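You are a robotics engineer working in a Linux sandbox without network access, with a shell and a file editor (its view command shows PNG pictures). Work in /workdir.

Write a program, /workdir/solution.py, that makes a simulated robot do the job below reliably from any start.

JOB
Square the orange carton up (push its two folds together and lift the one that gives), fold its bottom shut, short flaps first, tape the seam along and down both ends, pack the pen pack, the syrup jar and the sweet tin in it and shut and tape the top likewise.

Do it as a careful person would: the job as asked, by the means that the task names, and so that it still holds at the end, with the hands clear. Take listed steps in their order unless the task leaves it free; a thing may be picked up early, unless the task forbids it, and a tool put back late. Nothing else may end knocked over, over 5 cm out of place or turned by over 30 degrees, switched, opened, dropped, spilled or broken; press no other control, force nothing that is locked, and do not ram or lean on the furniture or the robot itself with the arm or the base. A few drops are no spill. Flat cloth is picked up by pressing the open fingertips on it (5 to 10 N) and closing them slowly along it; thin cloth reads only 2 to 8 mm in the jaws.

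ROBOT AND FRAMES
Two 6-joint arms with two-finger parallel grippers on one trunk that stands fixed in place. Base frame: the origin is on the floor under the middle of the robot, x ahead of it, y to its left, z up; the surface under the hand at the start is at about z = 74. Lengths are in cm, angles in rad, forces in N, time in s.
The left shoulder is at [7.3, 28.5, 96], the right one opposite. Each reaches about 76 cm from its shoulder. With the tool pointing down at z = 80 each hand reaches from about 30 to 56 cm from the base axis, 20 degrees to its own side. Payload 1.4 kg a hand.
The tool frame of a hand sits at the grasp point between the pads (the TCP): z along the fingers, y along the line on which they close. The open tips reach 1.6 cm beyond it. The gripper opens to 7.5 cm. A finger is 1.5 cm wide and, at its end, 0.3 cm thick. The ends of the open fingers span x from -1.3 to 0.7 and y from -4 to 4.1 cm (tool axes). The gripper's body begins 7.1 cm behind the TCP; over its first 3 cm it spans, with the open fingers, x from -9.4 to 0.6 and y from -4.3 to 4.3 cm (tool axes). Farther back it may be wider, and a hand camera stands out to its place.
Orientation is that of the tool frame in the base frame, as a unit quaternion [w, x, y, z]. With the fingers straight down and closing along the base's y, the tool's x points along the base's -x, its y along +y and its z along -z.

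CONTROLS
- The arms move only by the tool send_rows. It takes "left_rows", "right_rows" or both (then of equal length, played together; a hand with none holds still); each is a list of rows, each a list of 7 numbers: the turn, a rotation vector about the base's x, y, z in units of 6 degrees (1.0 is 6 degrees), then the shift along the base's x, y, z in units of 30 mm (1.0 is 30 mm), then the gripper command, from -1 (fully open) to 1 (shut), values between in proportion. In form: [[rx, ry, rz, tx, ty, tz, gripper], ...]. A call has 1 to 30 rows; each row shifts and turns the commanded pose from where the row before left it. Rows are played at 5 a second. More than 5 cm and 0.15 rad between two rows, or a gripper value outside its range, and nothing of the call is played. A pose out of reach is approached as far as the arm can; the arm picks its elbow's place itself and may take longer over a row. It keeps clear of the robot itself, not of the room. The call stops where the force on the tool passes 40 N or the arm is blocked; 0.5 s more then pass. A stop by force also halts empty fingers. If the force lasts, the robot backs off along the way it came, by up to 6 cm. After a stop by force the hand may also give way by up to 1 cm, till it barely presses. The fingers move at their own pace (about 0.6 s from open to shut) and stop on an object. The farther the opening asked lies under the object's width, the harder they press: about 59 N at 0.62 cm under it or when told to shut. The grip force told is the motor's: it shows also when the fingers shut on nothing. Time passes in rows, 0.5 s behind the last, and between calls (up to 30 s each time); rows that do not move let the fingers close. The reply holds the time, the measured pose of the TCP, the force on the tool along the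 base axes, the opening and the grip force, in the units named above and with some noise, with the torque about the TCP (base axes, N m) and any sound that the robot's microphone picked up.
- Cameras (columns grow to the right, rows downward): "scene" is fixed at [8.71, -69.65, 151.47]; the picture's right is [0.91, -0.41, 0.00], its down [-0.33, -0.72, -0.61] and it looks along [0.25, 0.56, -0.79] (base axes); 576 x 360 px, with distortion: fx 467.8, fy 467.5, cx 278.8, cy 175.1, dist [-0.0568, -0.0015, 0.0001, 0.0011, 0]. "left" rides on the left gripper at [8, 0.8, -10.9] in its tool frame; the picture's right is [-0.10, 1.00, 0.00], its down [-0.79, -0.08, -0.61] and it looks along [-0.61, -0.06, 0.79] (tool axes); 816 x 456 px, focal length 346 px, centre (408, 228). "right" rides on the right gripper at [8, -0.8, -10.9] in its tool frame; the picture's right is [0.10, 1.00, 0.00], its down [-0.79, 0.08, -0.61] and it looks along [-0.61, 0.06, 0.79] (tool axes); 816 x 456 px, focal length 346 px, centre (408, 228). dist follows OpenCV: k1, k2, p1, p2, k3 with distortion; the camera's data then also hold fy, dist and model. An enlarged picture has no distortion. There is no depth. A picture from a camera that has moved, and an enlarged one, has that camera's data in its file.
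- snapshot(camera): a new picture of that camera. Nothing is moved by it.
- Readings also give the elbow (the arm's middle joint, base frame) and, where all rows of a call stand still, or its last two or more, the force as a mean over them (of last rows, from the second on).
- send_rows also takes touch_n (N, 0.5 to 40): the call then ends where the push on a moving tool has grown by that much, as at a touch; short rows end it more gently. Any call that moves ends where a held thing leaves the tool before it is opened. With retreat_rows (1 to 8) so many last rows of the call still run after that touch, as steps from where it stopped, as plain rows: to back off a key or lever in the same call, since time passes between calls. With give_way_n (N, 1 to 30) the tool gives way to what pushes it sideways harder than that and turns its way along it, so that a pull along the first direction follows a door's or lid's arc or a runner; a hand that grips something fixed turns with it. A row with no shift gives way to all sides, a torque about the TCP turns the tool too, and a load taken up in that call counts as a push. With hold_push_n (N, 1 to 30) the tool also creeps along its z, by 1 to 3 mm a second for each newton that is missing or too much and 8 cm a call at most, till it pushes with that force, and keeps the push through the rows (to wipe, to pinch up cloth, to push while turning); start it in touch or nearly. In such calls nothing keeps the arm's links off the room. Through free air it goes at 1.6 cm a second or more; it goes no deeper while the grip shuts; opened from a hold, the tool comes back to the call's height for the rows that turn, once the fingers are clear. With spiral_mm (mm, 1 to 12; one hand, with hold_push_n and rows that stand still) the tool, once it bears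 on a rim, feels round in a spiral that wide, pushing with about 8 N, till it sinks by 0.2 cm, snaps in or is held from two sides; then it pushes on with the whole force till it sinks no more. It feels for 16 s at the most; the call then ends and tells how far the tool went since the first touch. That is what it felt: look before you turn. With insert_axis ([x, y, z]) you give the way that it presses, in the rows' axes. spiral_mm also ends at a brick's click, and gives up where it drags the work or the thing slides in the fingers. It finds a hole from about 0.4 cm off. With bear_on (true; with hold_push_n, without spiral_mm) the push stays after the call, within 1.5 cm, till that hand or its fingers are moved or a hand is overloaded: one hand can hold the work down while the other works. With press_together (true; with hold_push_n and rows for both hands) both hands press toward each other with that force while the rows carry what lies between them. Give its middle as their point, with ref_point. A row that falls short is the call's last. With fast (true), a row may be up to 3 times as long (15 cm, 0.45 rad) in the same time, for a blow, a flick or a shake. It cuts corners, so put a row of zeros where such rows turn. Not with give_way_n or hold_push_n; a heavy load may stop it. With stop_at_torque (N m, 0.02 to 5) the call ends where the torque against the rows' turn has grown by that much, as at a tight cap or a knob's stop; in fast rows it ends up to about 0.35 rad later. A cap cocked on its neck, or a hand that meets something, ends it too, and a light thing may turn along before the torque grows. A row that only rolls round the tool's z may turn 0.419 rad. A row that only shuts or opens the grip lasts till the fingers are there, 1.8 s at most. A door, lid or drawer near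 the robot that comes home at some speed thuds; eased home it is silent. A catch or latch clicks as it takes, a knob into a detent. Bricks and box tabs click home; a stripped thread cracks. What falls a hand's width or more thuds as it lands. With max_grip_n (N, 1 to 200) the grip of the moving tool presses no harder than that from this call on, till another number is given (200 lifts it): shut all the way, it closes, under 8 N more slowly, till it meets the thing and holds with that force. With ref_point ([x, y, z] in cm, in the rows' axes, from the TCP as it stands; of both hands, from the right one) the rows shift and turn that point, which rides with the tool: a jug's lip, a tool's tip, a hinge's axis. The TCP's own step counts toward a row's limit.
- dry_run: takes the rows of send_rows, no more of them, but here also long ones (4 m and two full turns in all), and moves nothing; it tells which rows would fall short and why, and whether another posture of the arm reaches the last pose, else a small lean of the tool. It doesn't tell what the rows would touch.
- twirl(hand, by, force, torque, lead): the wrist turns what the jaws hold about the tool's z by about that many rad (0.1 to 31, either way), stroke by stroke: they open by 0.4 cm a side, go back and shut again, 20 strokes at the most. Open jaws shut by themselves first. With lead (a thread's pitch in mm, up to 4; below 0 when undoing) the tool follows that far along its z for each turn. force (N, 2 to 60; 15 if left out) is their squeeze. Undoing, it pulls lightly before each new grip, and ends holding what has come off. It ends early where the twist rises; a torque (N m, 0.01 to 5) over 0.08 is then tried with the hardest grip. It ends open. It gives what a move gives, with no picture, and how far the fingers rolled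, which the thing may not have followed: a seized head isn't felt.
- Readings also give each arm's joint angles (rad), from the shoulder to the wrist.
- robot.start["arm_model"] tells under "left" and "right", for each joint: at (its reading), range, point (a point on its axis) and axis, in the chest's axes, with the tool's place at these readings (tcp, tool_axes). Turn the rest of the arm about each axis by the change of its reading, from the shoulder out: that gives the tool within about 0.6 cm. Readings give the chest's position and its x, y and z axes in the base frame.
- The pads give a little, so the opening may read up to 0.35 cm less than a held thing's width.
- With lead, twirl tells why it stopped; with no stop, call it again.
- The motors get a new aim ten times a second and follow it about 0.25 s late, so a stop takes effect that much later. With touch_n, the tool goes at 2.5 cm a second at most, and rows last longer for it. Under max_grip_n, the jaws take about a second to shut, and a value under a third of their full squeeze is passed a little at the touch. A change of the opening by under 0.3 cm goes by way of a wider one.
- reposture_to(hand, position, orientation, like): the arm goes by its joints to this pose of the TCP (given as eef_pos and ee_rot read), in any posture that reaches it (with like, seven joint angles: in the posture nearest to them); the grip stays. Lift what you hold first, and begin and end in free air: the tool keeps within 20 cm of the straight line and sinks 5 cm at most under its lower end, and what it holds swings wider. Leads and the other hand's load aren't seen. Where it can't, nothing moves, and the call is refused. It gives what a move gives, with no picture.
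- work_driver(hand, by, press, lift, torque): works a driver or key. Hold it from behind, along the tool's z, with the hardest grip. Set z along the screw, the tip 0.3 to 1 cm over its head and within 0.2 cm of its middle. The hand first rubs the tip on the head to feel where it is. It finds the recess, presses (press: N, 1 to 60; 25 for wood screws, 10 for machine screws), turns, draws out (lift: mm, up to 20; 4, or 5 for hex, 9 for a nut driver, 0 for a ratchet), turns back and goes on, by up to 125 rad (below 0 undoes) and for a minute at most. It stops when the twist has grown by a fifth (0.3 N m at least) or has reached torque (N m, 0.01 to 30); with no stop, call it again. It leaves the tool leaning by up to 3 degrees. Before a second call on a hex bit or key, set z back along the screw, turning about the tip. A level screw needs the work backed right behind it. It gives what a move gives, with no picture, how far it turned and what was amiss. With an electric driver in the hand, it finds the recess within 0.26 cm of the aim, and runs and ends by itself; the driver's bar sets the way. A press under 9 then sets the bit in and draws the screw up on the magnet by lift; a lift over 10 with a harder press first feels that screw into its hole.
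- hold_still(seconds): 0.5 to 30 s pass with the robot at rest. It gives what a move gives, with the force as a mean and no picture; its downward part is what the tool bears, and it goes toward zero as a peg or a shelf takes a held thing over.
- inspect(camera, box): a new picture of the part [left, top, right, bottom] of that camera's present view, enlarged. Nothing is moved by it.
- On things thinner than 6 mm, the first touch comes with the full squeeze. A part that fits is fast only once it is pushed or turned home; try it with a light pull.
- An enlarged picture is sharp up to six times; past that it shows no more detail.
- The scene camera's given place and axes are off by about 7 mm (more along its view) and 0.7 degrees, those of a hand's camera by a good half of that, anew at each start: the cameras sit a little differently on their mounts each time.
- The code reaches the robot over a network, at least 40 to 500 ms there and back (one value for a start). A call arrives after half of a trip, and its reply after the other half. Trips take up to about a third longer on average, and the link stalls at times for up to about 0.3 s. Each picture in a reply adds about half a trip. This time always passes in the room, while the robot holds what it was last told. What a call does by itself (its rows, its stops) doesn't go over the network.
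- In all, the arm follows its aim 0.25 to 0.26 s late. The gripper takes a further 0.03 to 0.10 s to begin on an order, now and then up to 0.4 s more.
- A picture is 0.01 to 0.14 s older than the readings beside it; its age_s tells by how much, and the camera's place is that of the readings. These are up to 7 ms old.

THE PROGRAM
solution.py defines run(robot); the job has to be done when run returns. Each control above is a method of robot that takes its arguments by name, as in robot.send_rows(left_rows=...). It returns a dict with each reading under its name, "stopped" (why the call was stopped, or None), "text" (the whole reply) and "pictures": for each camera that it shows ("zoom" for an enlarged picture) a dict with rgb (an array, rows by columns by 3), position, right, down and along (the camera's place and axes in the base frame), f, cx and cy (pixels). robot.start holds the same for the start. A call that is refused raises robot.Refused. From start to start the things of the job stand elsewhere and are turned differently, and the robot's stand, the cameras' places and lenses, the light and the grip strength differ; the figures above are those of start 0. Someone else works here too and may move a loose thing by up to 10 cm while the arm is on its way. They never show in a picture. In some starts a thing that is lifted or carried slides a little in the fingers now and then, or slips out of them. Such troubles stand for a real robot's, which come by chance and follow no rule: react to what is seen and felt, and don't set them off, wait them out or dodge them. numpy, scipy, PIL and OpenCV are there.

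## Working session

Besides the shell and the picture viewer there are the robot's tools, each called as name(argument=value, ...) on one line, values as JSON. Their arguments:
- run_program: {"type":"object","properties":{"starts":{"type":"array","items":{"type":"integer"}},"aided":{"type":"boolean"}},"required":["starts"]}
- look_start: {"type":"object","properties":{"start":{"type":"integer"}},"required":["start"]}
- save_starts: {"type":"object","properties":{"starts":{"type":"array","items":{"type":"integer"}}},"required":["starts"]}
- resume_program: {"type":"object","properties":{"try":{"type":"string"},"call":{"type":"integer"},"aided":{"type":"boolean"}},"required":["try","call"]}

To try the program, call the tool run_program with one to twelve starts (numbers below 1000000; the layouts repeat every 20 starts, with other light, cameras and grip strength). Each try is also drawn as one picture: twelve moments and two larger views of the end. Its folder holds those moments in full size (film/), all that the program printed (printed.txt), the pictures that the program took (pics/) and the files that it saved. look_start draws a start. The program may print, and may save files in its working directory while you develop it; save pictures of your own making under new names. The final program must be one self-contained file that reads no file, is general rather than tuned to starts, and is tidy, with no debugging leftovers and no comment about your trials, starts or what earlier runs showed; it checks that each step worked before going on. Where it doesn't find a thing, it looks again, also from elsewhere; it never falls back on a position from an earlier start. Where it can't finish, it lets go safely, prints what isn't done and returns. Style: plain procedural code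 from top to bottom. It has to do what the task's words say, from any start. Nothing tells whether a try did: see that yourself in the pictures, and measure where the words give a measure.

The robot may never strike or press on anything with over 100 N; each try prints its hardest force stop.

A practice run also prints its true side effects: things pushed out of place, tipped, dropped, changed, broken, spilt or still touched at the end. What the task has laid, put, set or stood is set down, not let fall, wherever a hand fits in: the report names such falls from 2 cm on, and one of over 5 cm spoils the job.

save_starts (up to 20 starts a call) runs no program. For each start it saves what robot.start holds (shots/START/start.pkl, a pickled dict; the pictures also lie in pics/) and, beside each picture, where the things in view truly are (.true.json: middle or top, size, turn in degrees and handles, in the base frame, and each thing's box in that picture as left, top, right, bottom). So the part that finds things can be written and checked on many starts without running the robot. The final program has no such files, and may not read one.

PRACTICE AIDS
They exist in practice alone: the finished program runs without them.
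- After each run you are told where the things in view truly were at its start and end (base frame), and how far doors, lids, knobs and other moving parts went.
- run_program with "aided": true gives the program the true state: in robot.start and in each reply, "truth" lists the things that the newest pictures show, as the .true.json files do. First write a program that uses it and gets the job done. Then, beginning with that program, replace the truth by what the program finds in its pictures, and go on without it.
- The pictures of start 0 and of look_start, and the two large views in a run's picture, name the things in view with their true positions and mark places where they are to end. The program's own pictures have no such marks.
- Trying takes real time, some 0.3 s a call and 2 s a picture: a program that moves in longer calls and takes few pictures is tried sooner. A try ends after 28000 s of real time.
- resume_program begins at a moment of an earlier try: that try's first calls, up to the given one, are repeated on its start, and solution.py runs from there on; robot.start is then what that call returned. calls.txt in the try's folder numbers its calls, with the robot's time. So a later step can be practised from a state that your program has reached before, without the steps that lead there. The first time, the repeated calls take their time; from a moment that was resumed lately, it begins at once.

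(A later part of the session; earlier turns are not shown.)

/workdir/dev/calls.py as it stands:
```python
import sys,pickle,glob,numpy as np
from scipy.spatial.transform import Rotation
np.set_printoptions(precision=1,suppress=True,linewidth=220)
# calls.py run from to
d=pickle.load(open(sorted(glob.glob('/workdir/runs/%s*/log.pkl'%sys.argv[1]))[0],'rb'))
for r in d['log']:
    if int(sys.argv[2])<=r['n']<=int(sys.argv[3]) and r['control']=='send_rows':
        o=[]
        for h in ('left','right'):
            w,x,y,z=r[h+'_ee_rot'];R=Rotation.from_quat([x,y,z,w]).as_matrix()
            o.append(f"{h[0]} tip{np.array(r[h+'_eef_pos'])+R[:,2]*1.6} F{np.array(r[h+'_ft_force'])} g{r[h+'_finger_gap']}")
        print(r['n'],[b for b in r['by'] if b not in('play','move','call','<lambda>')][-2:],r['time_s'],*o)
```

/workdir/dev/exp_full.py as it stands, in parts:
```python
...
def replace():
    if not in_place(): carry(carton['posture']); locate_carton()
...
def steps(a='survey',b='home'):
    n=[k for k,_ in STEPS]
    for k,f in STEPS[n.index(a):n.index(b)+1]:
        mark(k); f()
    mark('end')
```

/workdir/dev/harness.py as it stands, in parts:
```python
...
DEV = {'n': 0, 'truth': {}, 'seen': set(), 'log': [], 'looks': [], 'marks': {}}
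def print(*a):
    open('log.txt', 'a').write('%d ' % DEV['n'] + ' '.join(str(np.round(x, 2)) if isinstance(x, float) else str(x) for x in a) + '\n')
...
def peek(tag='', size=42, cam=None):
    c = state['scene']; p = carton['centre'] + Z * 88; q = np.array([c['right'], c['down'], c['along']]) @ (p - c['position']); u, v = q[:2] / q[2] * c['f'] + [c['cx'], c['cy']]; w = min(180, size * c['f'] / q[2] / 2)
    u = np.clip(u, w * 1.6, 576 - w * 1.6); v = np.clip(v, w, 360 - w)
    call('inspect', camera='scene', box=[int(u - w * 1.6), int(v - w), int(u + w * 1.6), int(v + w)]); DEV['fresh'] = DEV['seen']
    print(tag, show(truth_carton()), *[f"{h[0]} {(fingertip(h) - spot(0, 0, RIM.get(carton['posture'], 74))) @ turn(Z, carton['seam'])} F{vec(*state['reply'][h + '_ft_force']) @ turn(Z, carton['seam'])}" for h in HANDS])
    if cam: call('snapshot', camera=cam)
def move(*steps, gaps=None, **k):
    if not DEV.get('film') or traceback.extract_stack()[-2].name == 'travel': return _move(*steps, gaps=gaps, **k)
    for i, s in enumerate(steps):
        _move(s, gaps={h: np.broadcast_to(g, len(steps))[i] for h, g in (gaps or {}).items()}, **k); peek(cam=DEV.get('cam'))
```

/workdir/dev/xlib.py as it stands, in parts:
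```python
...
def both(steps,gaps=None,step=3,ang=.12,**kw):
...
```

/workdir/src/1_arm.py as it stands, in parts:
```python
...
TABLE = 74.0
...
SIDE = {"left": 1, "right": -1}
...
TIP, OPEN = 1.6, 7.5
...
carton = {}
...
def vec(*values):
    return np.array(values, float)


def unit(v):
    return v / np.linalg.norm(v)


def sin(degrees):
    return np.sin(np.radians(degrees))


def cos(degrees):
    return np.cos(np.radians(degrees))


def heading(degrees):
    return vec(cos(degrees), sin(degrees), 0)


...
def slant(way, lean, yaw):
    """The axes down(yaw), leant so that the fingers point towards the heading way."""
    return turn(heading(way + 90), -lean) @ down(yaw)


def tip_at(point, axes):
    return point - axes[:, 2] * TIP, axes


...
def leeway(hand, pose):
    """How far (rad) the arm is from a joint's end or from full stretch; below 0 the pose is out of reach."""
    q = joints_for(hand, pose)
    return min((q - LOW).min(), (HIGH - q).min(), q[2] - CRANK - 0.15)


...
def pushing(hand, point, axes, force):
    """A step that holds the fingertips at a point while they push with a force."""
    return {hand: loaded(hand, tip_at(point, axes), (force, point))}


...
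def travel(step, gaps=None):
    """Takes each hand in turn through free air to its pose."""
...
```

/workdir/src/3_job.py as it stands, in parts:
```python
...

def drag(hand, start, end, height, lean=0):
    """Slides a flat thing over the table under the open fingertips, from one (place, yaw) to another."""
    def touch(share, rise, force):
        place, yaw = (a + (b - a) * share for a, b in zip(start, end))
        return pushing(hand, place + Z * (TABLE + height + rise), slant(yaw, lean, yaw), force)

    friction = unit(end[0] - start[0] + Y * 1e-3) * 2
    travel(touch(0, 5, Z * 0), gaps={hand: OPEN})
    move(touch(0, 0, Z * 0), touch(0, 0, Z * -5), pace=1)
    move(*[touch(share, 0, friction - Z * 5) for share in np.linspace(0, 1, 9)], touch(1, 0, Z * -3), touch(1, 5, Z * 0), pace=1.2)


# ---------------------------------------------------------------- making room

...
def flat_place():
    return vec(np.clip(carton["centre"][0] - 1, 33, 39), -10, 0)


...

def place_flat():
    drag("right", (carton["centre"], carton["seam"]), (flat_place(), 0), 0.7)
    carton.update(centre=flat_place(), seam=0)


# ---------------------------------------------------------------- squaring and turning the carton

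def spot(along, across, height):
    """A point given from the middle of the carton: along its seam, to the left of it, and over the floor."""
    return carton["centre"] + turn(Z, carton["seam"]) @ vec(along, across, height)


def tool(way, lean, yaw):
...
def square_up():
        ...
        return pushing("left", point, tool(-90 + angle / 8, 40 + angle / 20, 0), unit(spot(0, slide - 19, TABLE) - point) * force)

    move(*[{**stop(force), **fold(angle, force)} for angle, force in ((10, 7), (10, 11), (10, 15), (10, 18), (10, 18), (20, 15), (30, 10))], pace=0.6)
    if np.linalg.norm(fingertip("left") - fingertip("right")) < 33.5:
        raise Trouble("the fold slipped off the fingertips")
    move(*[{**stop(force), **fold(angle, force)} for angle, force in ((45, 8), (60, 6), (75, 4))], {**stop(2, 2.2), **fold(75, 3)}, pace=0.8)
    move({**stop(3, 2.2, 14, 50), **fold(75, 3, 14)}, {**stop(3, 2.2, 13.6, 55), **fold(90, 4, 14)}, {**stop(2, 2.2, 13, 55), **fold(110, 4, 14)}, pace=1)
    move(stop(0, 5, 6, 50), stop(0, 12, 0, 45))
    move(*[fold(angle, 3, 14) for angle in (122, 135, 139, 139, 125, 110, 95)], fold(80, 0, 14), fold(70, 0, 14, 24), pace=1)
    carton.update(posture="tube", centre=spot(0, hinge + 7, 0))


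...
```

View /workdir/v/a.png

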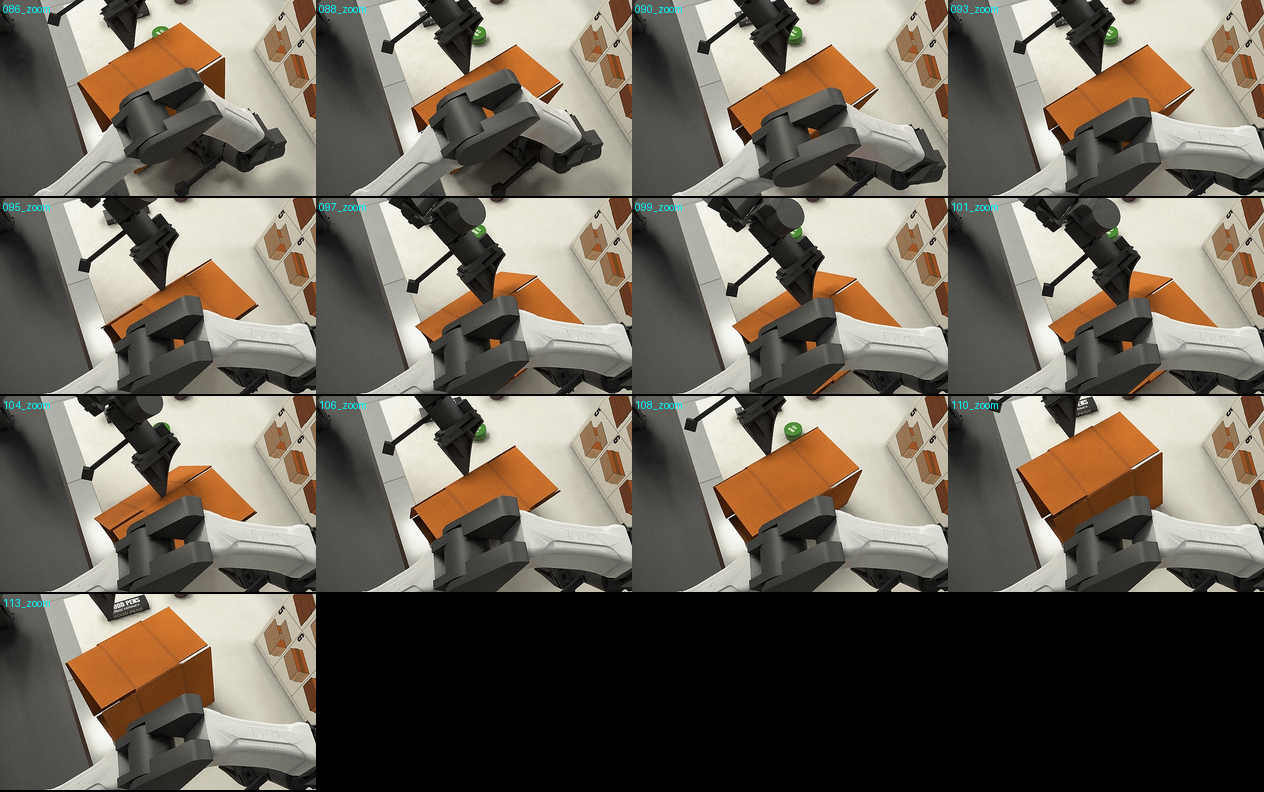

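```bash
cd /workdir
python3 - <<'E'
import json,glob,numpy as np
for s in range(20):
    T={}
    for k in (s,s+20):
        for f in glob.glob(f'/workdir/shots/{k}/pics/*.true.json'):
            j=json.load(open(f)); j=j if isinstance(j,list) else j.get('things',j)
            for t in j: T[t['name']]=t
    c=T['orange carton'];y=np.radians(c['yaw']);p=np.array(c['centre'][:2])+7.5*np.array([np.cos(y),np.sin(y)])
    g=lambda n:('%3.0f,%3.0f'%tuple(T[n]['centre'][:2])+(' %4.0f'%T[n]['yaw'] if n in('pen pack','red tape gun','leaflet') else '')) if n in T else '?'
    print(s,'flat %3.0f,%3.0f seam %3.0f'%(*p,c['yaw']+90),'| pen',g('pen pack'),'| jar',g('syrup jar'),'| tin',g('sweet tin'),'| gun',g('red tape gun'),'| leaf',g('leaflet'))
E
cat > /tmp/m.py <<'E'
import sys;sys.path.insert(0,'/workdir/dev')
from mock import *
for seam in (-28,-14,0,14,30):
  for x in (35,39):
    carton.update(posture='flat',centre=vec(x,-12,0),seam=seam)
    S.fingertip=lambda h:spot(0,-0.5+18.5*SIDE[h],74.3);t(f'sq {seam} {x}',square_up)
    S.fingertip=lambda h:heading(carton['seam']+90)*8*SIDE[h];carton['centre']=spot(0,3,0);t('upend',carry,'inverted')
E
python3 /tmp/m.py
```

```text
0 flat  32,-25 seam   0 | pen  38,  0   -3 | jar  19,  7 | tin  32, 18 | gun ? | leaf ?
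1 flat  39,-23 seam -11 | pen  54,  8 -105 | jar  54, 28 | tin  43,  5 | gun  47,-56   23 | leaf ?
2 flat  42,-21 seam  14 | pen  56, 26  -68 | jar  37, 24 | tin  41,  6 | gun  45,-57   28 | leaf  68,-10  -81
3 flat  38,-21 seam  16 | pen  55, 29  -26 | jar  38, 12 | tin  37,  2 | gun  42,-46    2 | leaf  68,-12  -94
4 flat  38,-17 seam  -5 | pen  38, 12 -137 | jar  64, 18 | tin  55, 23 | gun ? | leaf  70,-12  -79
5 flat  50,-21 seam   9 | pen  61,  6 -178 | jar  51, 20 | tin  48,  3 | gun  48,-56  -21 | leaf ?
6 flat  41,-30 seam -12 | pen  59, 14  -83 | jar  34,  9 | tin  57, -6 | gun ? | leaf ?
7 flat  31,-29 seam  20 | pen  39, -0  -37 | jar  27,  7 | tin  54,  9 | gun ? | leaf  64,-22  -97
8 flat  34,-22 seam   2 | pen  54,  6  153 | jar  37,  5 | tin  34, 13 | gun ? | leaf  69,-26  -81
9 flat  48,-18 seam  12 | pen  53,  9  -11 | jar  43, 26 | tin  44, 18 | gun ? | leaf ?
10 flat  33,-28 seam -19 | pen  52, 17   95 | jar  52, -2 | tin  30,  8 | gun  37,-58   -2 | leaf  69,-15  -94
11 flat  45,-20 seam  18 | pen  34, 15  -39 | jar  37,  3 | tin  56, 10 | gun  48,-55   11 | leaf  76,-22  -92
12 flat  39,-23 seam   3 | pen  55,  4   80 | jar  30,  9 | tin  38,  4 | gun  51,-61    3 | leaf  71,-28  -91
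13 flat  28,-29 seam -21 | pen  39, 20    7 | jar  20, 10 | tin  32,  3 | gun ? | leaf  60,-25  -83
14 flat  39,-24 seam  23 | pen  29, 19  -68 | jar  31,  4 | tin  39,  6 | gun  36,-58   19 | leaf  67,-19  -88
15 flat  37,-36 seam  26 | pen  52, -5  -53 | jar  42,  7 | tin  31, -5 | gun  36,-69   18 | leaf  70,-37  -98
16 flat  37,-16 seam  22 | pen  52,  9  -21 | jar  51, 30 | tin  36, 10 | gun  42,-50  -15 | leaf  74,-30  -93
17 flat  36,-30 seam   0 | pen  49, 11   77 | jar  56, -2 | tin  34, 14 | gun  40,-64    5 | leaf  71,-30  -90
18 flat  36,-10 seam  14 | pen  52,  2  -57 | jar  56, 32 | tin  45, 19 | gun ? | leaf ?
19 flat  36,-32 seam  20 | pen  53, 10   44 | jar  43, -8 | tin  34,  2 | gun  40,-67   15 | leaf  71,-39  -83
  TROUBLE the left hand cannot reach that far ['square_up:589', 'move:839', 'move:284']
sq -28 35    0.2s 144 l[ 1.1 -1.  14.7 17.1  0.7  3.1 16.3] r[ 3.8 -1.1 -1.7  7.2 18.2  2.7 16.3]Traceback (most recent call last):
  File "/tmp/m.py", line 7, in <module>
    S.fingertip=lambda h:heading(carton['seam']+90)*8*SIDE[h];carton['centre']=spot(0,3,0);t('upend',carry,'inverted')
                                                                                           ~^^^^^^^^^^^^^^^^^^^^^^^^^^
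  File "/workdir/dev/mock.py", line 22, in t
    try: f(*a);rest()
         ~^^^^
  File "/workdir/solution.py", line 606, in carry
    before = 9.5 if posture == "on end" else half[carton["posture"]]
                                             ~~~~^^^^^^^^^^^^^^^^^^^
KeyError: 'flat'
```

```bash
cd /workdir && python3 - <<'E'
s=open('src/3_job.py').read()
a=s.index('def drag(');b=s.index('# ---------------------------------------------------------------- making room')
s=s[:a]+'''def drag(touches, start, end, height):
    """Slides a flat thing over the table under the fingertips, from one (place, yaw) to another.

    touches gives for each hand how far to the left of the thing's middle it presses, and its axes.
    """
    def point(share, offset):
        place, yaw = (a + (b - a) * share for a, b in zip(start, end))
        return place + heading(yaw + 90) * offset + Z * (TABLE + height)

    def step(share, rise, press, pull=0):
        return {hand: pushing(hand, point(share, offset) + Z * rise, axes, unit(point(1, offset) - point(0, offset) + Y * 1e-3) * pull - Z * press)[hand]
                for hand, (offset, axes) in touches.items()}

    travel(step(0, 5, 0), gaps=dict.fromkeys(touches, OPEN if len(touches) == 1 else 0))
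    move(step(0, 0, 0), step(0, 0, 5), pace=1)
    move(*[step(share, 0, 5, 2.5) for share in np.linspace(0, 1, 9)], step(1, 0, 3), step(1, 0, 0), step(1, 5, 0), pace=1.2)


'''+s[b:]
a=s.index('def place_flat(');b=s.index('# ---------------------------------------------------------------- squaring')
s=s[:a]+'''def place_flat():
    """Slides the flat carton towards its place: with both hands, which can also turn it, once it is in reach of both."""
    start = (carton["centre"], carton["seam"])
    if leeway("left", tip_at(spot(0, 11, TABLE), slant(-60, 30, 0))) > 0.2:
        drag({"left": (11, slant(-60, 30, 0)), "right": (-11, slant(60, 20, 0))}, start, (flat_place(), 0), 1.2)
        carton["seam"] = 0
    else:
        drag({"right": (0, slant(30, 10, 0))}, start, (flat_place(), carton["seam"]), 1.2)
    carton["centre"] = flat_place()


'''+s[b:]
s=s.replace("for angle in (122, 135, 139, 139, 125, 110, 95)]","for angle in [122] + [137] * 15 + [125, 110, 95]]")
open('src/3_job.py','w').write(s)
E
(cat dev/exp_full.py; echo "def experiment(): steps()") | ./mk
```

```text
(no output)
```

run_program(starts=[15], aided=true)

```text
start 15: the program ran to its end; ended at 796 s after 304 calls; force stops 0; side effects: none; picture: runs/055_start15/film.png
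truly, at the start (base frame, cm): orange carton middle [34.2, -29.6, 74.2], turned -64.0 degrees; pen pack middle [51.6, -5.0, 75.1], turned -53.0 degrees; orange carton inside top [29.7, -31.8, 81.8], turned -64.0 degrees; syrup jar middle [41.9, 6.8, 75.9], turned -102.0 degrees; sweet tin middle [31.1, -4.8, 75.4], turned 78.0 degrees; orange carton back bottom flap middle [32.2, -47.2, 75.1], turned to 0.0 degrees (shut 90.0, open 0.0); orange carton front bottom flap middle [25.7, -33.7, 74.2], turned to 0.0 degrees (shut 90.0, open 0.0); orange carton left bottom flap middle [24.8, -30.8, 74.8], turned to 0.0 degrees (shut 90.0, open 0.0); orange carton back wall middle [40.7, -43.2, 75.1], turned to 178.0 degrees (shut 90.0, open 0.0); orange carton right bottom flap middle [33.9, -49.8, 74.4], turned to -0.0 degrees (shut 90.0, open 0.0); orange carton left wall middle [32.9, -26.9, 74.8], turned to 2.0 degrees (shut 90.0, open 0.0); orange carton back top flap middle [49.1, -39.1, 75.1], turned to 0.0 degrees (shut 90.0, open 0.0); orange carton front top flap middle [42.6, -25.6, 74.2], turned to 0.0 degrees (shut 90.0, open 0.0); orange carton left top flap middle [41.0, -23.0, 74.8], turned to 0.0 degrees (shut 90.0, open 0.0); red tape gun middle [36.5, -69.1, 76.9], turned 18.0 degrees; leaflet middle [70.1, -37.3, 87.3], turned -98.0 degrees
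truly, at the end (base frame, cm): orange carton middle [42.4, 7.4, 79.7], turned -22.0 degrees; pen pack middle [39.1, -2.8, 75.8], turned -21.0 degrees; orange carton inside top [39.5, 0.4, 74.8], turned -22.0 degrees; syrup jar middle [42.3, 4.4, 76.7], turned -112.0 degrees; sweet tin middle [46.5, 0.1, 76.1], turned 113.0 degrees; red tape gun middle [48.9, -46.0, 76.9], turned 96.0 degrees; leaflet middle [70.1, -37.3, 87.3], turned -98.0 degrees; orange carton left top flap middle [33.5, 3.0, 85.0], turned to 88.7 degrees (shut 90.0, open 0.0); orange carton front top flap middle [41.2, 4.6, 87.6], turned to 53.3 degrees (shut 90.0, open 0.0); orange carton left wall middle [29.9, 4.3, 79.7], turned to 87.7 degrees (shut 90.0, open 0.0); orange carton back top flap middle [37.1, -7.1, 89.1], turned to -1.3 degrees (shut 90.0, open 0.0); orange carton back wall middle [37.1, -7.0, 79.7], turned to 92.3 degrees (shut 90.0, open 0.0)
truly, parts that move: orange carton back bottom flap turns from 90 (shut) to 0 (open) degrees: 0 at the start, -1.5 to 90.4 on the way, 90 at the end; orange carton front bottom flap turns from 90 (shut) to 0 (open) degrees: 0 at the start, -1.5 to 90.3 on the way, 90 at the end; orange carton left bottom flap turns from 90 (shut) to 0 (open) degrees: 0 at the start, 0 to 172 on the way, 89.9 at the end; orange carton back wall turns from 90 (shut) to 0 (open) degrees: 178 at the start, 48.1 to 178 on the way, 92.3 at the end; orange carton right bottom flap turns from 90 (shut) to 0 (open) degrees: -0 at the start, -0 to 160.8 on the way, 89.7 at the end; orange carton left wall turns from 90 (shut) to 0 (open) degrees: 2 at the start, 2 to 131.9 on the way, 87.7 at the end; orange carton back top flap turns from 90 (shut) to 0 (open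) degrees: 0 at the start, -1.5 to 9.6 on the way, -1.3 at the end; orange carton front top flap turns from 90 (shut) to 0 (open) degrees: 0 at the start, 0 to 90.3 on the way, 53.3 at the end
```

```bash
cd /workdir && ./lg
```

```text
#### runs/055_start15
0 == survey 0s
7 posture=flat centre=[ 37.5 -36.3] seam=26 tilt 0
7 {'pen pack': (array([51.6, -5. ]), -53), 'syrup jar': (array([41.9,  6.8]), 0), 'sweet tin': (array([31.1, -4.8]), 0), 'tape gun': (array([ 31.9, -72.7]), 18)}
7 == park 12s
17 {'pen pack': (array([42. , 20.5]), 0), 'syrup jar': (array([41.9,  6.8]), 0), 'sweet tin': (array([31.1, -4.8]), 0), 'tape gun': (array([ 31.9, -72.7]), 18)}
27 {'pen pack': (array([42. , 20.5]), 0), 'syrup jar': (array([29.9, 20.5]), 0), 'sweet tin': (array([31.1, -4.8]), 0), 'tape gun': (array([ 31.9, -72.7]), 18)}
37 {'pen pack': (array([42. , 20.5]), 0), 'syrup jar': (array([29.9, 20.5]), 0), 'sweet tin': (array([58.1, 20.5]), 0), 'tape gun': (array([ 31.9, -72.7]), 18)}
39 {'pen pack': (array([41.7, 20.5]), 0), 'syrup jar': (array([30.1, 20.4]), 0), 'sweet tin': (array([58.1, 20.6]), 0), 'tape gun': (array([ 31.9, -72.7]), 18)}
39 == flat 77s
40 posture=flat centre=[ 37.5 -36.3] seam=26 tilt 0
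48 posture=flat centre=[ 36.1 -11.7] seam=1 tilt 0
48 == square 105s
65 posture=tube centre=[35.9 -6.1] seam=-2 shear=5 tilt 85
65 == upend 159s
73 posture=inverted centre=[39.4  1.2] seam=-23 shear=1 far=0 near=1 left=0 right=0 tilt 90
73 == short 186s
84 posture=inverted centre=[39.9 -0.8] seam=-27 shear=4 far=33 near=49 left=0 right=-2 tilt 90
84 == crease 220s
91 posture=inverted centre=[40.3 -1.7] seam=-22 shear=3 far=98 near=48 left=-1 right=-1 tilt 90
98 posture=inverted centre=[39.8 -0.8] seam=-18 shear=3 far=91 near=92 left=-1 right=-1 tilt 90
98 == long 259s
109 posture=inverted centre=[39.9 -1.3] seam=-14 shear=3 far=91 near=90 left=46 right=46 tilt 90
117 posture=inverted centre=[40.2  1.1] seam=-25 shear=3 far=91 near=89 left=46 right=46 tilt 90
117 == gun 313s
127 == tape 333s
139 far wall [11.7 -0.1 -5.3]
141 top [ 8.7 -0.7  0.7] ripriprip
145 top end [-9.3 -0.5  1.1] ripripripriprip, rip, rip, rip, rip
147 near [-10.7  -0.6  -0.7] ripripripriprip, rip, rip, rip, riprip
148 near end [-10.8  -0.2  -5.1] ripripripriprip, rip, rip, rip, ripriprip
149   ! ['tape', 'move', 'move', 'play'] {'heard': 'snap'}
149 off ripripripriprip, rip, rip, rip, ripripripsnap
159 posture=inverted centre=[40.5  1. ] seam=-23 shear=2 far=91 near=90 left=90 right=90 tilt 90
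159 == turn 430s
167 posture=on end centre=[39.4  1.2] seam=-24 shear=2 far=0 near=0 left=0 right=0 tilt 93
175 posture=upright centre=[39.   1.2] seam=-23 shear=2 far=0 near=1 left=1 right=1 tilt 90
175 == pack 487s
234 posture=upright centre=[39.3  1.9] seam=-25 shear=2 far=-1 near=-1 left=1 right=1 tilt 90
234 == short2 578s
245 posture=upright centre=[38.2  2.8] seam=-26 shear=2 far=53 near=48 left=0 right=0 tilt 90
245 == crease2 616s
252 posture=upright centre=[38.2  2.9] seam=-25 shear=3 far=89 near=48 left=0 right=0 tilt 90
259 posture=upright centre=[38.2  2.8] seam=-25 shear=3 far=89 near=87 left=0 right=0 tilt 90
259 == long2 655s
270 posture=upright centre=[37.5  0.8] seam=-14 shear=2 far=89 near=88 left=45 right=-2 tilt 90
278 posture=upright centre=[40.1  1. ] seam=-25 shear=2 far=89 near=88 left=45 right=-1 tilt 90
278 == tape2 713s
290 far wall [11.9  0.1 -4.9]
292 top [ 8.6 -0.7  0.7] 
296 top end [-9.1 -0.5  1.1] 
298 near [-11.6   0.   -0.7] 
299 near end [-11.7   0.3  -5.3] 
300 off 
304   ! ['travel', 'move', 'move', 'play'] {'stopped': 'stopped in row 9 (right hand): the held thing left the tool; the commanded pose is now the measured one', 'heard': 'thud', 'stopped in row 9 (right hand)': 'the held thing left the tool; the commanded pose is now the 
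304 EXC Trouble('stopped in row 9 (right hand): the held thing left the tool; the commanded pose is now the measured one') ['experiment:920', 'steps:918', 's_tape:908', 'tape:767', 'lower:448', 'travel:334', 'move:851', 'move:286', 'play:266']
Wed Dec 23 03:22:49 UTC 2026
```

View /workdir/runs/055_start15/film.png

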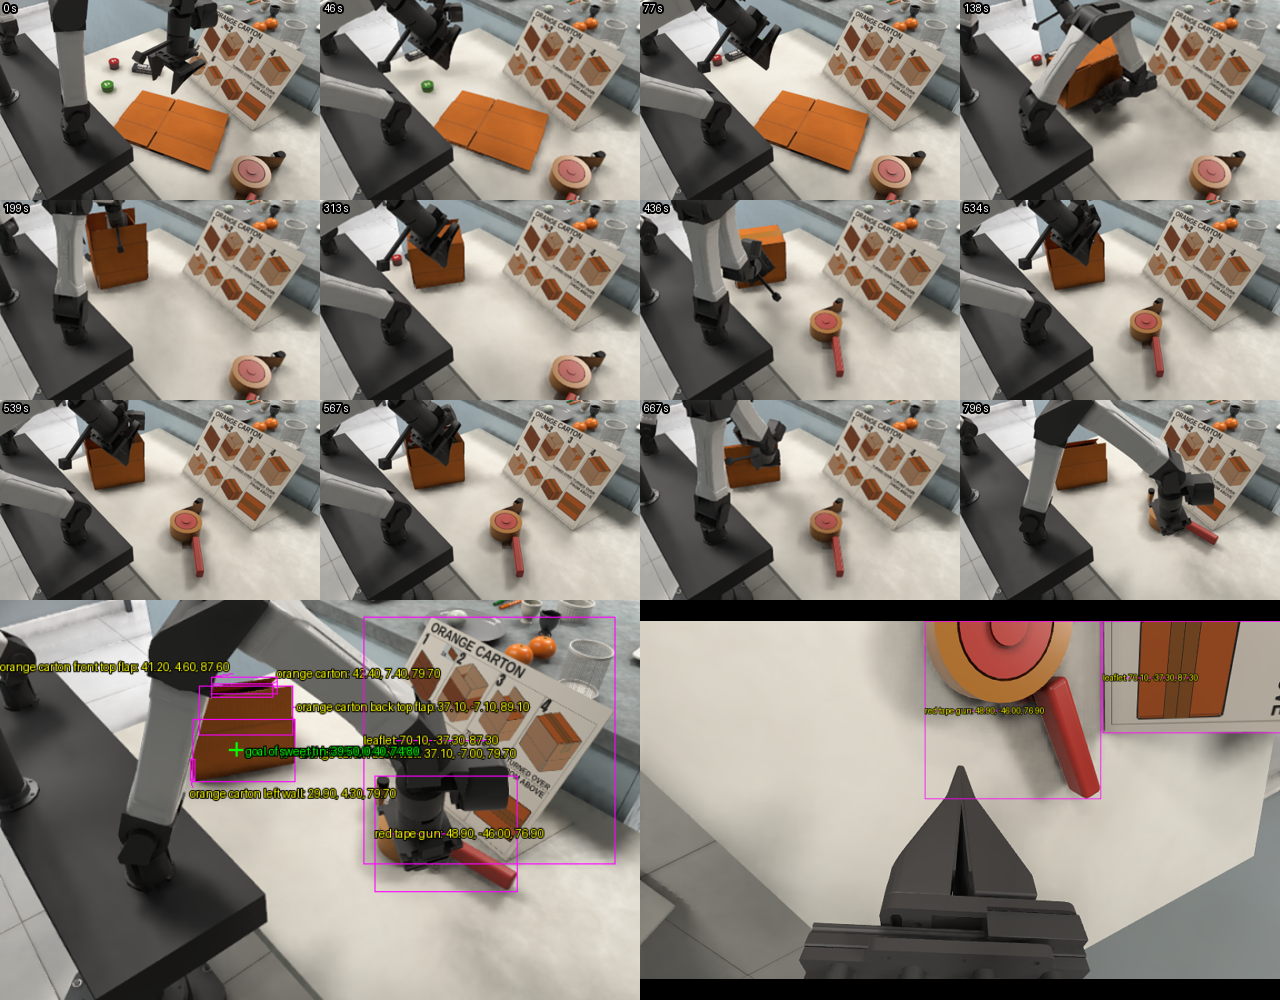

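```bash
cd /workdir && ls -la --time-style=full-iso runs/055_start15 | head; ls -la --time-style=full-iso solution.py; ls runs/055_start15/pics | grep png | tr '\n' ' '; python3 dev/calls.py 055 260 269;python3 dev/calls.py 055 120 158 | cut -d' ' -f1-4,15-
```

```text
total 13772
drwxr-xr-x  4 agent agent     4096 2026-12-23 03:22:43.656922402 +0000 .
drwxr-xr-x 58 agent agent     4096 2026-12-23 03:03:54.044874757 +0000 ..
-rw-r--r--  1 agent agent     6465 1970-01-01 00:00:00.000000000 +0000 calls.txt
drwxr-xr-x  2 agent agent     4096 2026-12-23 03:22:43.624922401 +0000 film
-rw-r--r--  1 agent agent  1477517 1970-01-01 00:00:00.000000000 +0000 film.png
-rw-r--r--  1 agent agent 12548280 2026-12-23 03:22:03.824920722 +0000 log.pkl
-rw-r--r--  1 agent agent     3775 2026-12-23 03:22:03.815206392 +0000 log.txt
drwxr-xr-x  2 agent agent     4096 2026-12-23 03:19:36.347826266 +0000 pics
-rw-r--r--  1 agent agent        0 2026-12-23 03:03:54.540874778 +0000 printed.txt
-rw-r--r-- 1 agent agent 44500 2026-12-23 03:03:29.404459254 +0000 solution.py
000_left.png 000_right.png 000_scene.png 004_scene.png 006_right.png 009_zoom.png 012_left.png 025_left.png 038_left.png 051_scene.png 052_zoom.png 064_zoom.png 087_zoom.png 098_zoom.png 111_zoom.png 120_zoom.png 128_zoom.png 141_zoom.png 151_zoom.png 153_right.png 165_right.png 198_zoom.png 207_zoom.png 216_zoom.png 219_left.png 226_scene.png 228_scene.png 230_scene.png 232_scene.png 234_left.png 238_left.png 245_scene.png 247_scene.png 249_scene.png 251_scene.png 253_left.png 257_left.png 264_scene.png 266_scene.png 268_scene.png 270_scene.png 272_left.png 276_zoom.png 288_zoom.png 296_zoom.png 303_zoom.png 315_zoom.png 324_zoom.png 327_right.png 260 ['fold_flap', 'travel'] 658.9 l tip[ 22.8  30.  104. ] F[ 1.3 -1.5  1.3] g7.48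 r tip[33.7 -8.1 84.5] F[ 0.9 -0.7  3.7] g0.0
261 ['fold_flap', 'travel'] 662.4 l tip[42.6 13.6 92.3] F[-4.   0.6  0. ] g0.0 r tip[33.6 -8.  84.5] F[ 0.4 -1.2  0.4] g0.0
262 ['s_long', 'fold_flap'] 667.4 l tip[38.3  4.8 85.5] F[-0.6 -0.4  8.8] g0.0 r tip[34.9 -4.7 84.5] F[ 0.6  0.3 -2.1] g0.0
263 ['s_long', 'fold_flap'] 670.1 l tip[41.9 12.1 94. ] F[-3.8 -1.1 -1.1] g0.0 r tip[33.6 -7.8 84.4] F[ 1.1  1.6 -2.1] g0.0
264 ['fold_flap', 'travel'] 671.5 l tip[43.  13.6 84.6] F[ 3.8 -0.2  0.9] g0.0 r tip[33.6 -7.8 84.4] F[ 1.7  1.6 -1.2] g0.0
265 ['fold_flap', 'travel'] 673.5 l tip[43.  13.6 84.6] F[ 0.  -0.5  0.7] g0.0 r tip[33.4 -7.5 92. ] F[-4.8 -1.1 -1.4] g0.0
266 ['s_long', 'fold_flap'] 679.0 l tip[41.3 10.3 84.2] F[-3.4 -0.8  0.8] g0.0 r tip[38.7  2.1 88.7] F[-4.6 -0.3 16.8] g0.0
267 ['s_long', 'fold_flap'] 681.6 l tip[42.8 13.6 84.3] F[-8.6 -2.5  0.9] g0.0 r tip[34.3 -6.  94.4] F[ 2.2  3.  -2.3] g0.0
268 ['rest', 'travel'] 685.5 l tip[ 23.1  29.9 104.1] F[ 0.1 -0.6  1.8] g0.0 r tip[34.2 -6.  94.4] F[ 1.8  0.9 -0.7] g0.0
269 ['rest', 'travel'] 688.3 l tip[ 23.1  29.9 104.1] F[0.4 0.  1.1] g0.0 r tip[ 23.1 -29.9 103.8] F[ 0.3  2.8 -2.3] g0.0
120 ['shift', 'take'] 320.2 g0.0 r tip[ 31.9 -72.7  77.5] F[0.9 0.7 1.1] g7.48
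121 ['shift', 'take'] 321.4 0.4] g0.0 r tip[ 31.8 -72.6  76. ] F[1.6 0.  3.2] g7.49
122 ['take', 'set_fingers'] 322.8 0.8] g0.0 r tip[ 31.6 -72.6  75.6] F[-1.7  1.5  1.7] g2.18
123 ['s_gun', 'shift'] 324.7 1.2] g0.0 r tip[ 31.9 -72.7  80.9] F[-0.7  1.4 -6.2] g2.18
124 ['lower', 'travel'] 328.1 0.4] g0.0 r tip[ 35.  -50.   81.5] F[ 4.  -1.9 -4.4] g2.18
125 ['shift', 'lower'] 330.6 g0.0 r tip[ 34.8 -50.   75.2] F[-2.9  0.8  1.2] g2.18
126 ['let_go', 'set_fingers'] 332.4 1.5] g0.0 r tip[ 34.8 -50.1  75.3] F[ 0.6 -1.2 -0.1] g7.47
127 ['shift', 'lower'] 333.9 1.1] g0.0 r tip[ 34.8 -50.   82.1] F[ 0.9  0.2 -1.9] g7.47
128 ['take', 'travel'] 340.5  0.9] g0.0 r tip[ 35.5 -49.4  82.4] F[ 2.9 -4.2  0.6] g7.47
129 ['take', 'travel'] 341.6 0.4] g0.0 r tip[ 35.4 -49.6  81.8] F[-0.6  1.4  1.2] g7.47
131 ['tape', 'take'] 343.2 g0.0 r tip[ 35.5 -49.3  77.3] F[-0.5 -1.2  2.5] g7.47
132 ['tape', 'take'] 344.2 g0.0 r tip[ 35.5 -49.3  75.5] F[-1.2  1.1  1.4] g7.47
133 ['take', 'set_fingers'] 345.7  0.8] g0.0 r tip[ 35.5 -49.3  75.5] F[ 1.7 -2.2  1.8] g2.18
134 ['hold_long_flaps', 'travel'] 348.3 -3.6] g7.5 r tip[ 35.5 -49.3  75.5] F[ 1.7 -1.3  0.5] g2.18
135 ['tape', 'hold_long_flaps'] 351.1 r tip[ 35.5 -49.3  75.4] F[ 0.6 -1.7 -0.4] g2.18
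136 ['s_tape', 'tape'] 353.4 r tip[ 35.6 -49.   85.2] F[ 0.2 -2.  -7.2] g2.18
137 ['tape', 'travel'] 360.1 r tip[ 56.8  -9.6 117.8] F[-5.7 -0.8 -8. ] g2.18
138 ['tape', 'travel'] 361.1 g4.92 r tip[ 54.6  -3.9 118.3] F[ 2.1  0.  -4.1] g2.18
139 ['s_tape', 'tape'] 365.9 tip[ 51.6  -2.5 107.5] F[12.4 -1.1 -1.4] g2.18
140 ['s_tape', 'tape'] 368.4 g4.92 r tip[ 51.7  -2.8 111.5] F[ 0.7 -3.4 -8.6] g2.18
141 ['s_tape', 'tape'] 373.4 r tip[ 49.1  -1.5 113.5] F[1.9 0.2 4.3] g2.18
142 ['s_tape', 'tape'] 375.2 r tip[ 46.8  -0.3 113.5] F[ 3.8 -0.3  3.8] g2.18
143 ['s_tape', 'tape'] 378.1 g4.97 r tip[ 46.7  -0.2 113.6] F[2.6 0.5 3.9] g2.18
144 ['s_tape', 'tape'] 382.2 g0.0 r tip[ 46.7  -0.2 113.5] F[2.5 0.6 3.2] g2.18
145 ['s_tape', 'tape'] 388.0 g0.0 r tip[ 28.9   7.9 113.5] F[1.7 0.2 3.9] g2.18
146 ['s_tape', 'tape'] 392.1 ] g0.0 r tip[ 18.1  13.  107.5] F[ 0.2  0.6 -1.5] g2.18
147 ['s_tape', 'tape'] 393.9 r tip[ 19.3  12.3 107.2] F[-5.6  7.9 -2.7] g2.18
148 ['s_tape', 'tape'] 396.3 15.6] g0.0 r tip[ 19.3  12.5 103. ] F[-5.5 -2.2 -1. ] g2.18
149 ['s_tape', 'tape'] 400.4 g0.0 r tip[ 24.3  10.1 121.6] F[-2.2 -3.4 -9.6] g2.18
150 ['s_tape', 'tape'] 402.8 tip[ 24.3  10.1 121.6] F[-1.3 -2.2 -7.1] g2.18
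151 ['rest', 'travel'] 406.7 -1.9  1.7] g0.0 r tip[ 24.4  10.1 121.6] F[-0.7 -2.2 -6.3] g2.18
152 ['lower', 'travel'] 413.6 1.2] g0.0 r tip[ 40.8 -45.   96.6] F[-5.1  6.2 -7.9] g2.18
153 ['lower', 'travel'] 416.5 g0.0 r tip[ 35.7 -49.7  82. ] F[-0.2  1.7 -1.8] g2.18
154 ['tape', 'lower'] 419.1 1.8] g0.0 r tip[ 35.6 -50.1  75.7] F[ 1.1 -1.8 -0.2] g2.18
155 ['let_go', 'set_fingers'] 421.4 1.8] g0.0 r tip[ 35.5 -50.1  75.7] F[0.7 0.7 1. ] g7.47
156 ['tape', 'lower'] 422.8 g0.0 r tip[ 35.2 -49.5  82.3] F[-2.   3.4 -1.8] g7.47
157 ['rest', 'travel'] 429.4 g0.0 r tip[ 24.6 -30.4 103.7] F[1.4 1.5 4.3] g7.47
158 ['rest', 'travel'] 430.4 0.8] g0.0 r tip[ 23.4 -30.1 104.2] F[ 0.9 -3.6 -1.8] g7.47
```

```bash
cd /workdir && ls -l --time-style=+%T runs/055_start15/pics/*.png | awk '{n=split($7,a,"/"); printf "%s %s; ", $6, a[n]}'; echo; python3 dev/calls.py 055 279 304 | sed 's/l tip.*r tip/r tip/'; ./sheet 55 4 21 39 0.55
```

```text
00:00:00 000_left.png; 00:00:00 000_right.png; 00:00:00 000_scene.png; 00:00:00 004_scene.png; 00:00:00 006_right.png; 00:00:00 009_zoom.png; 00:00:00 012_left.png; 00:00:00 025_left.png; 00:00:00 038_left.png; 00:00:00 051_scene.png; 00:00:00 052_zoom.png; 00:00:00 064_zoom.png; 00:00:00 087_zoom.png; 00:00:00 098_zoom.png; 00:00:00 111_zoom.png; 00:00:00 120_zoom.png; 00:00:00 128_zoom.png; 00:00:00 141_zoom.png; 00:00:00 151_zoom.png; 00:00:00 153_right.png; 00:00:00 165_right.png; 00:00:00 198_zoom.png; 00:00:00 207_zoom.png; 00:00:00 216_zoom.png; 00:00:00 219_left.png; 00:00:00 226_scene.png; 00:00:00 228_scene.png; 00:00:00 230_scene.png; 00:00:00 232_scene.png; 00:00:00 234_left.png; 00:00:00 238_left.png; 00:00:00 245_scene.png; 00:00:00 247_scene.png; 00:00:00 249_scene.png; 00:00:00 251_scene.png; 00:00:00 253_left.png; 00:00:00 257_left.png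; 00:00:00 264_scene.png; 00:00:00 266_scene.png; 00:00:00 268_scene.png; 00:00:00 270_scene.png; 00:00:00 272_left.png; 00:00:00 276_zoom.png; 00:00:00 288_zoom.png; 00:00:00 296_zoom.png; 00:00:00 303_zoom.png; 00:00:00 315_zoom.png; 00:00:00 324_zoom.png; 00:00:00 327_right.png; 
279 ['take', 'travel'] 720.2 r tip[ 35.6 -48.6  83.2] F[-1.3  2.3  0.5] g7.45
280 ['take', 'travel'] 721.0 r tip[ 35.3 -49.4  82.1] F[-2.3  3.6  1.3] g7.45
282 ['tape', 'take'] 722.7 r tip[ 35.9 -50.2  77.7] F[0.  1.  0.9] g7.45
283 ['tape', 'take'] 723.9 r tip[ 35.9 -50.2  75.6] F[-0.4  0.3  0.3] g7.45
284 ['take', 'set_fingers'] 725.4 r tip[ 35.8 -50.1  75.6] F[ 0.4 -0.8  1.6] g2.18
285 ['hold_long_flaps', 'travel'] 728.0 r tip[ 35.8 -50.1  75.6] F[ 1.9 -0.9  0.5] g2.18
286 ['tape', 'hold_long_flaps'] 730.8 r tip[ 35.8 -50.1  75.6] F[-0.2 -0.7  1.5] g2.18
287 ['s_tape', 'tape'] 733.1 r tip[ 36.1 -50.1  85.6] F[-2.1  4.4 -5.9] g2.18
288 ['tape', 'travel'] 739.7 r tip[ 59.5 -17.3 111.4] F[ 6.1 -1.2 -0.8] g2.18
289 ['tape', 'travel'] 741.2 r tip[ 54.9  -4.3 110.8] F[-2.7 -1.2 -6.5] g2.18
290 ['s_tape', 'tape'] 746.4 r tip[ 51.8  -2.7 100.7] F[ 7.1 -2.8 -2.7] g2.18
291 ['s_tape', 'tape'] 748.8 r tip[ 51.8  -2.6 104.9] F[ 5.3 -3.2 -7.9] g2.18
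292 ['s_tape', 'tape'] 754.1 r tip[ 49.   -1.7 106.3] F[2.8 0.6 3.5] g2.18
293 ['s_tape', 'tape'] 755.9 r tip[ 46.5  -0.5 106.4] F[6.1 1.1 2. ] g2.18
294 ['s_tape', 'tape'] 758.7 r tip[ 46.5  -0.5 106.4] F[ 1.3 -0.5  1.5] g2.18
295 ['s_tape', 'tape'] 762.8 r tip[ 46.5  -0.5 106.3] F[2.4 0.1 2.5] g2.18
296 ['s_tape', 'tape'] 768.4 r tip[ 29.    7.8 106.3] F[1.9 0.2 3.6] g2.18
297 ['s_tape', 'tape'] 772.5 r tip[ 17.9  13.2 100.6] F[-0.2 -1.1 -0.5] g2.18
298 ['s_tape', 'tape'] 774.3 r tip[ 18.7  12.6 100.3] F[-6.   0.7 -3.9] g2.18
299 ['s_tape', 'tape'] 776.7 r tip[18.7 12.7 95.8] F[-7.1  1.6 -2. ] g2.18
300 ['s_tape', 'tape'] 780.8 r tip[ 24.4  10.2 114.5] F[-1.3  0.3 -6.7] g2.18
301 ['s_tape', 'tape'] 783.2 r tip[ 24.4  10.2 114.5] F[-1.1 -1.5 -5. ] g2.18
302 ['rest', 'travel'] 787.0 r tip[ 24.4  10.2 114.5] F[-0.5 -0.9 -4.5] g2.18
303 ['lower', 'travel'] 794.0 r tip[ 42.7 -44.3  95.1] F[-7.9  3.2 -6.5] g2.18
304 ['lower', 'travel'] 796.4 r tip[ 39.1 -48.1  87. ] F[ 2.2 -2.6 -1.2] g0.0
/workdir/runs/055_start15 18
```

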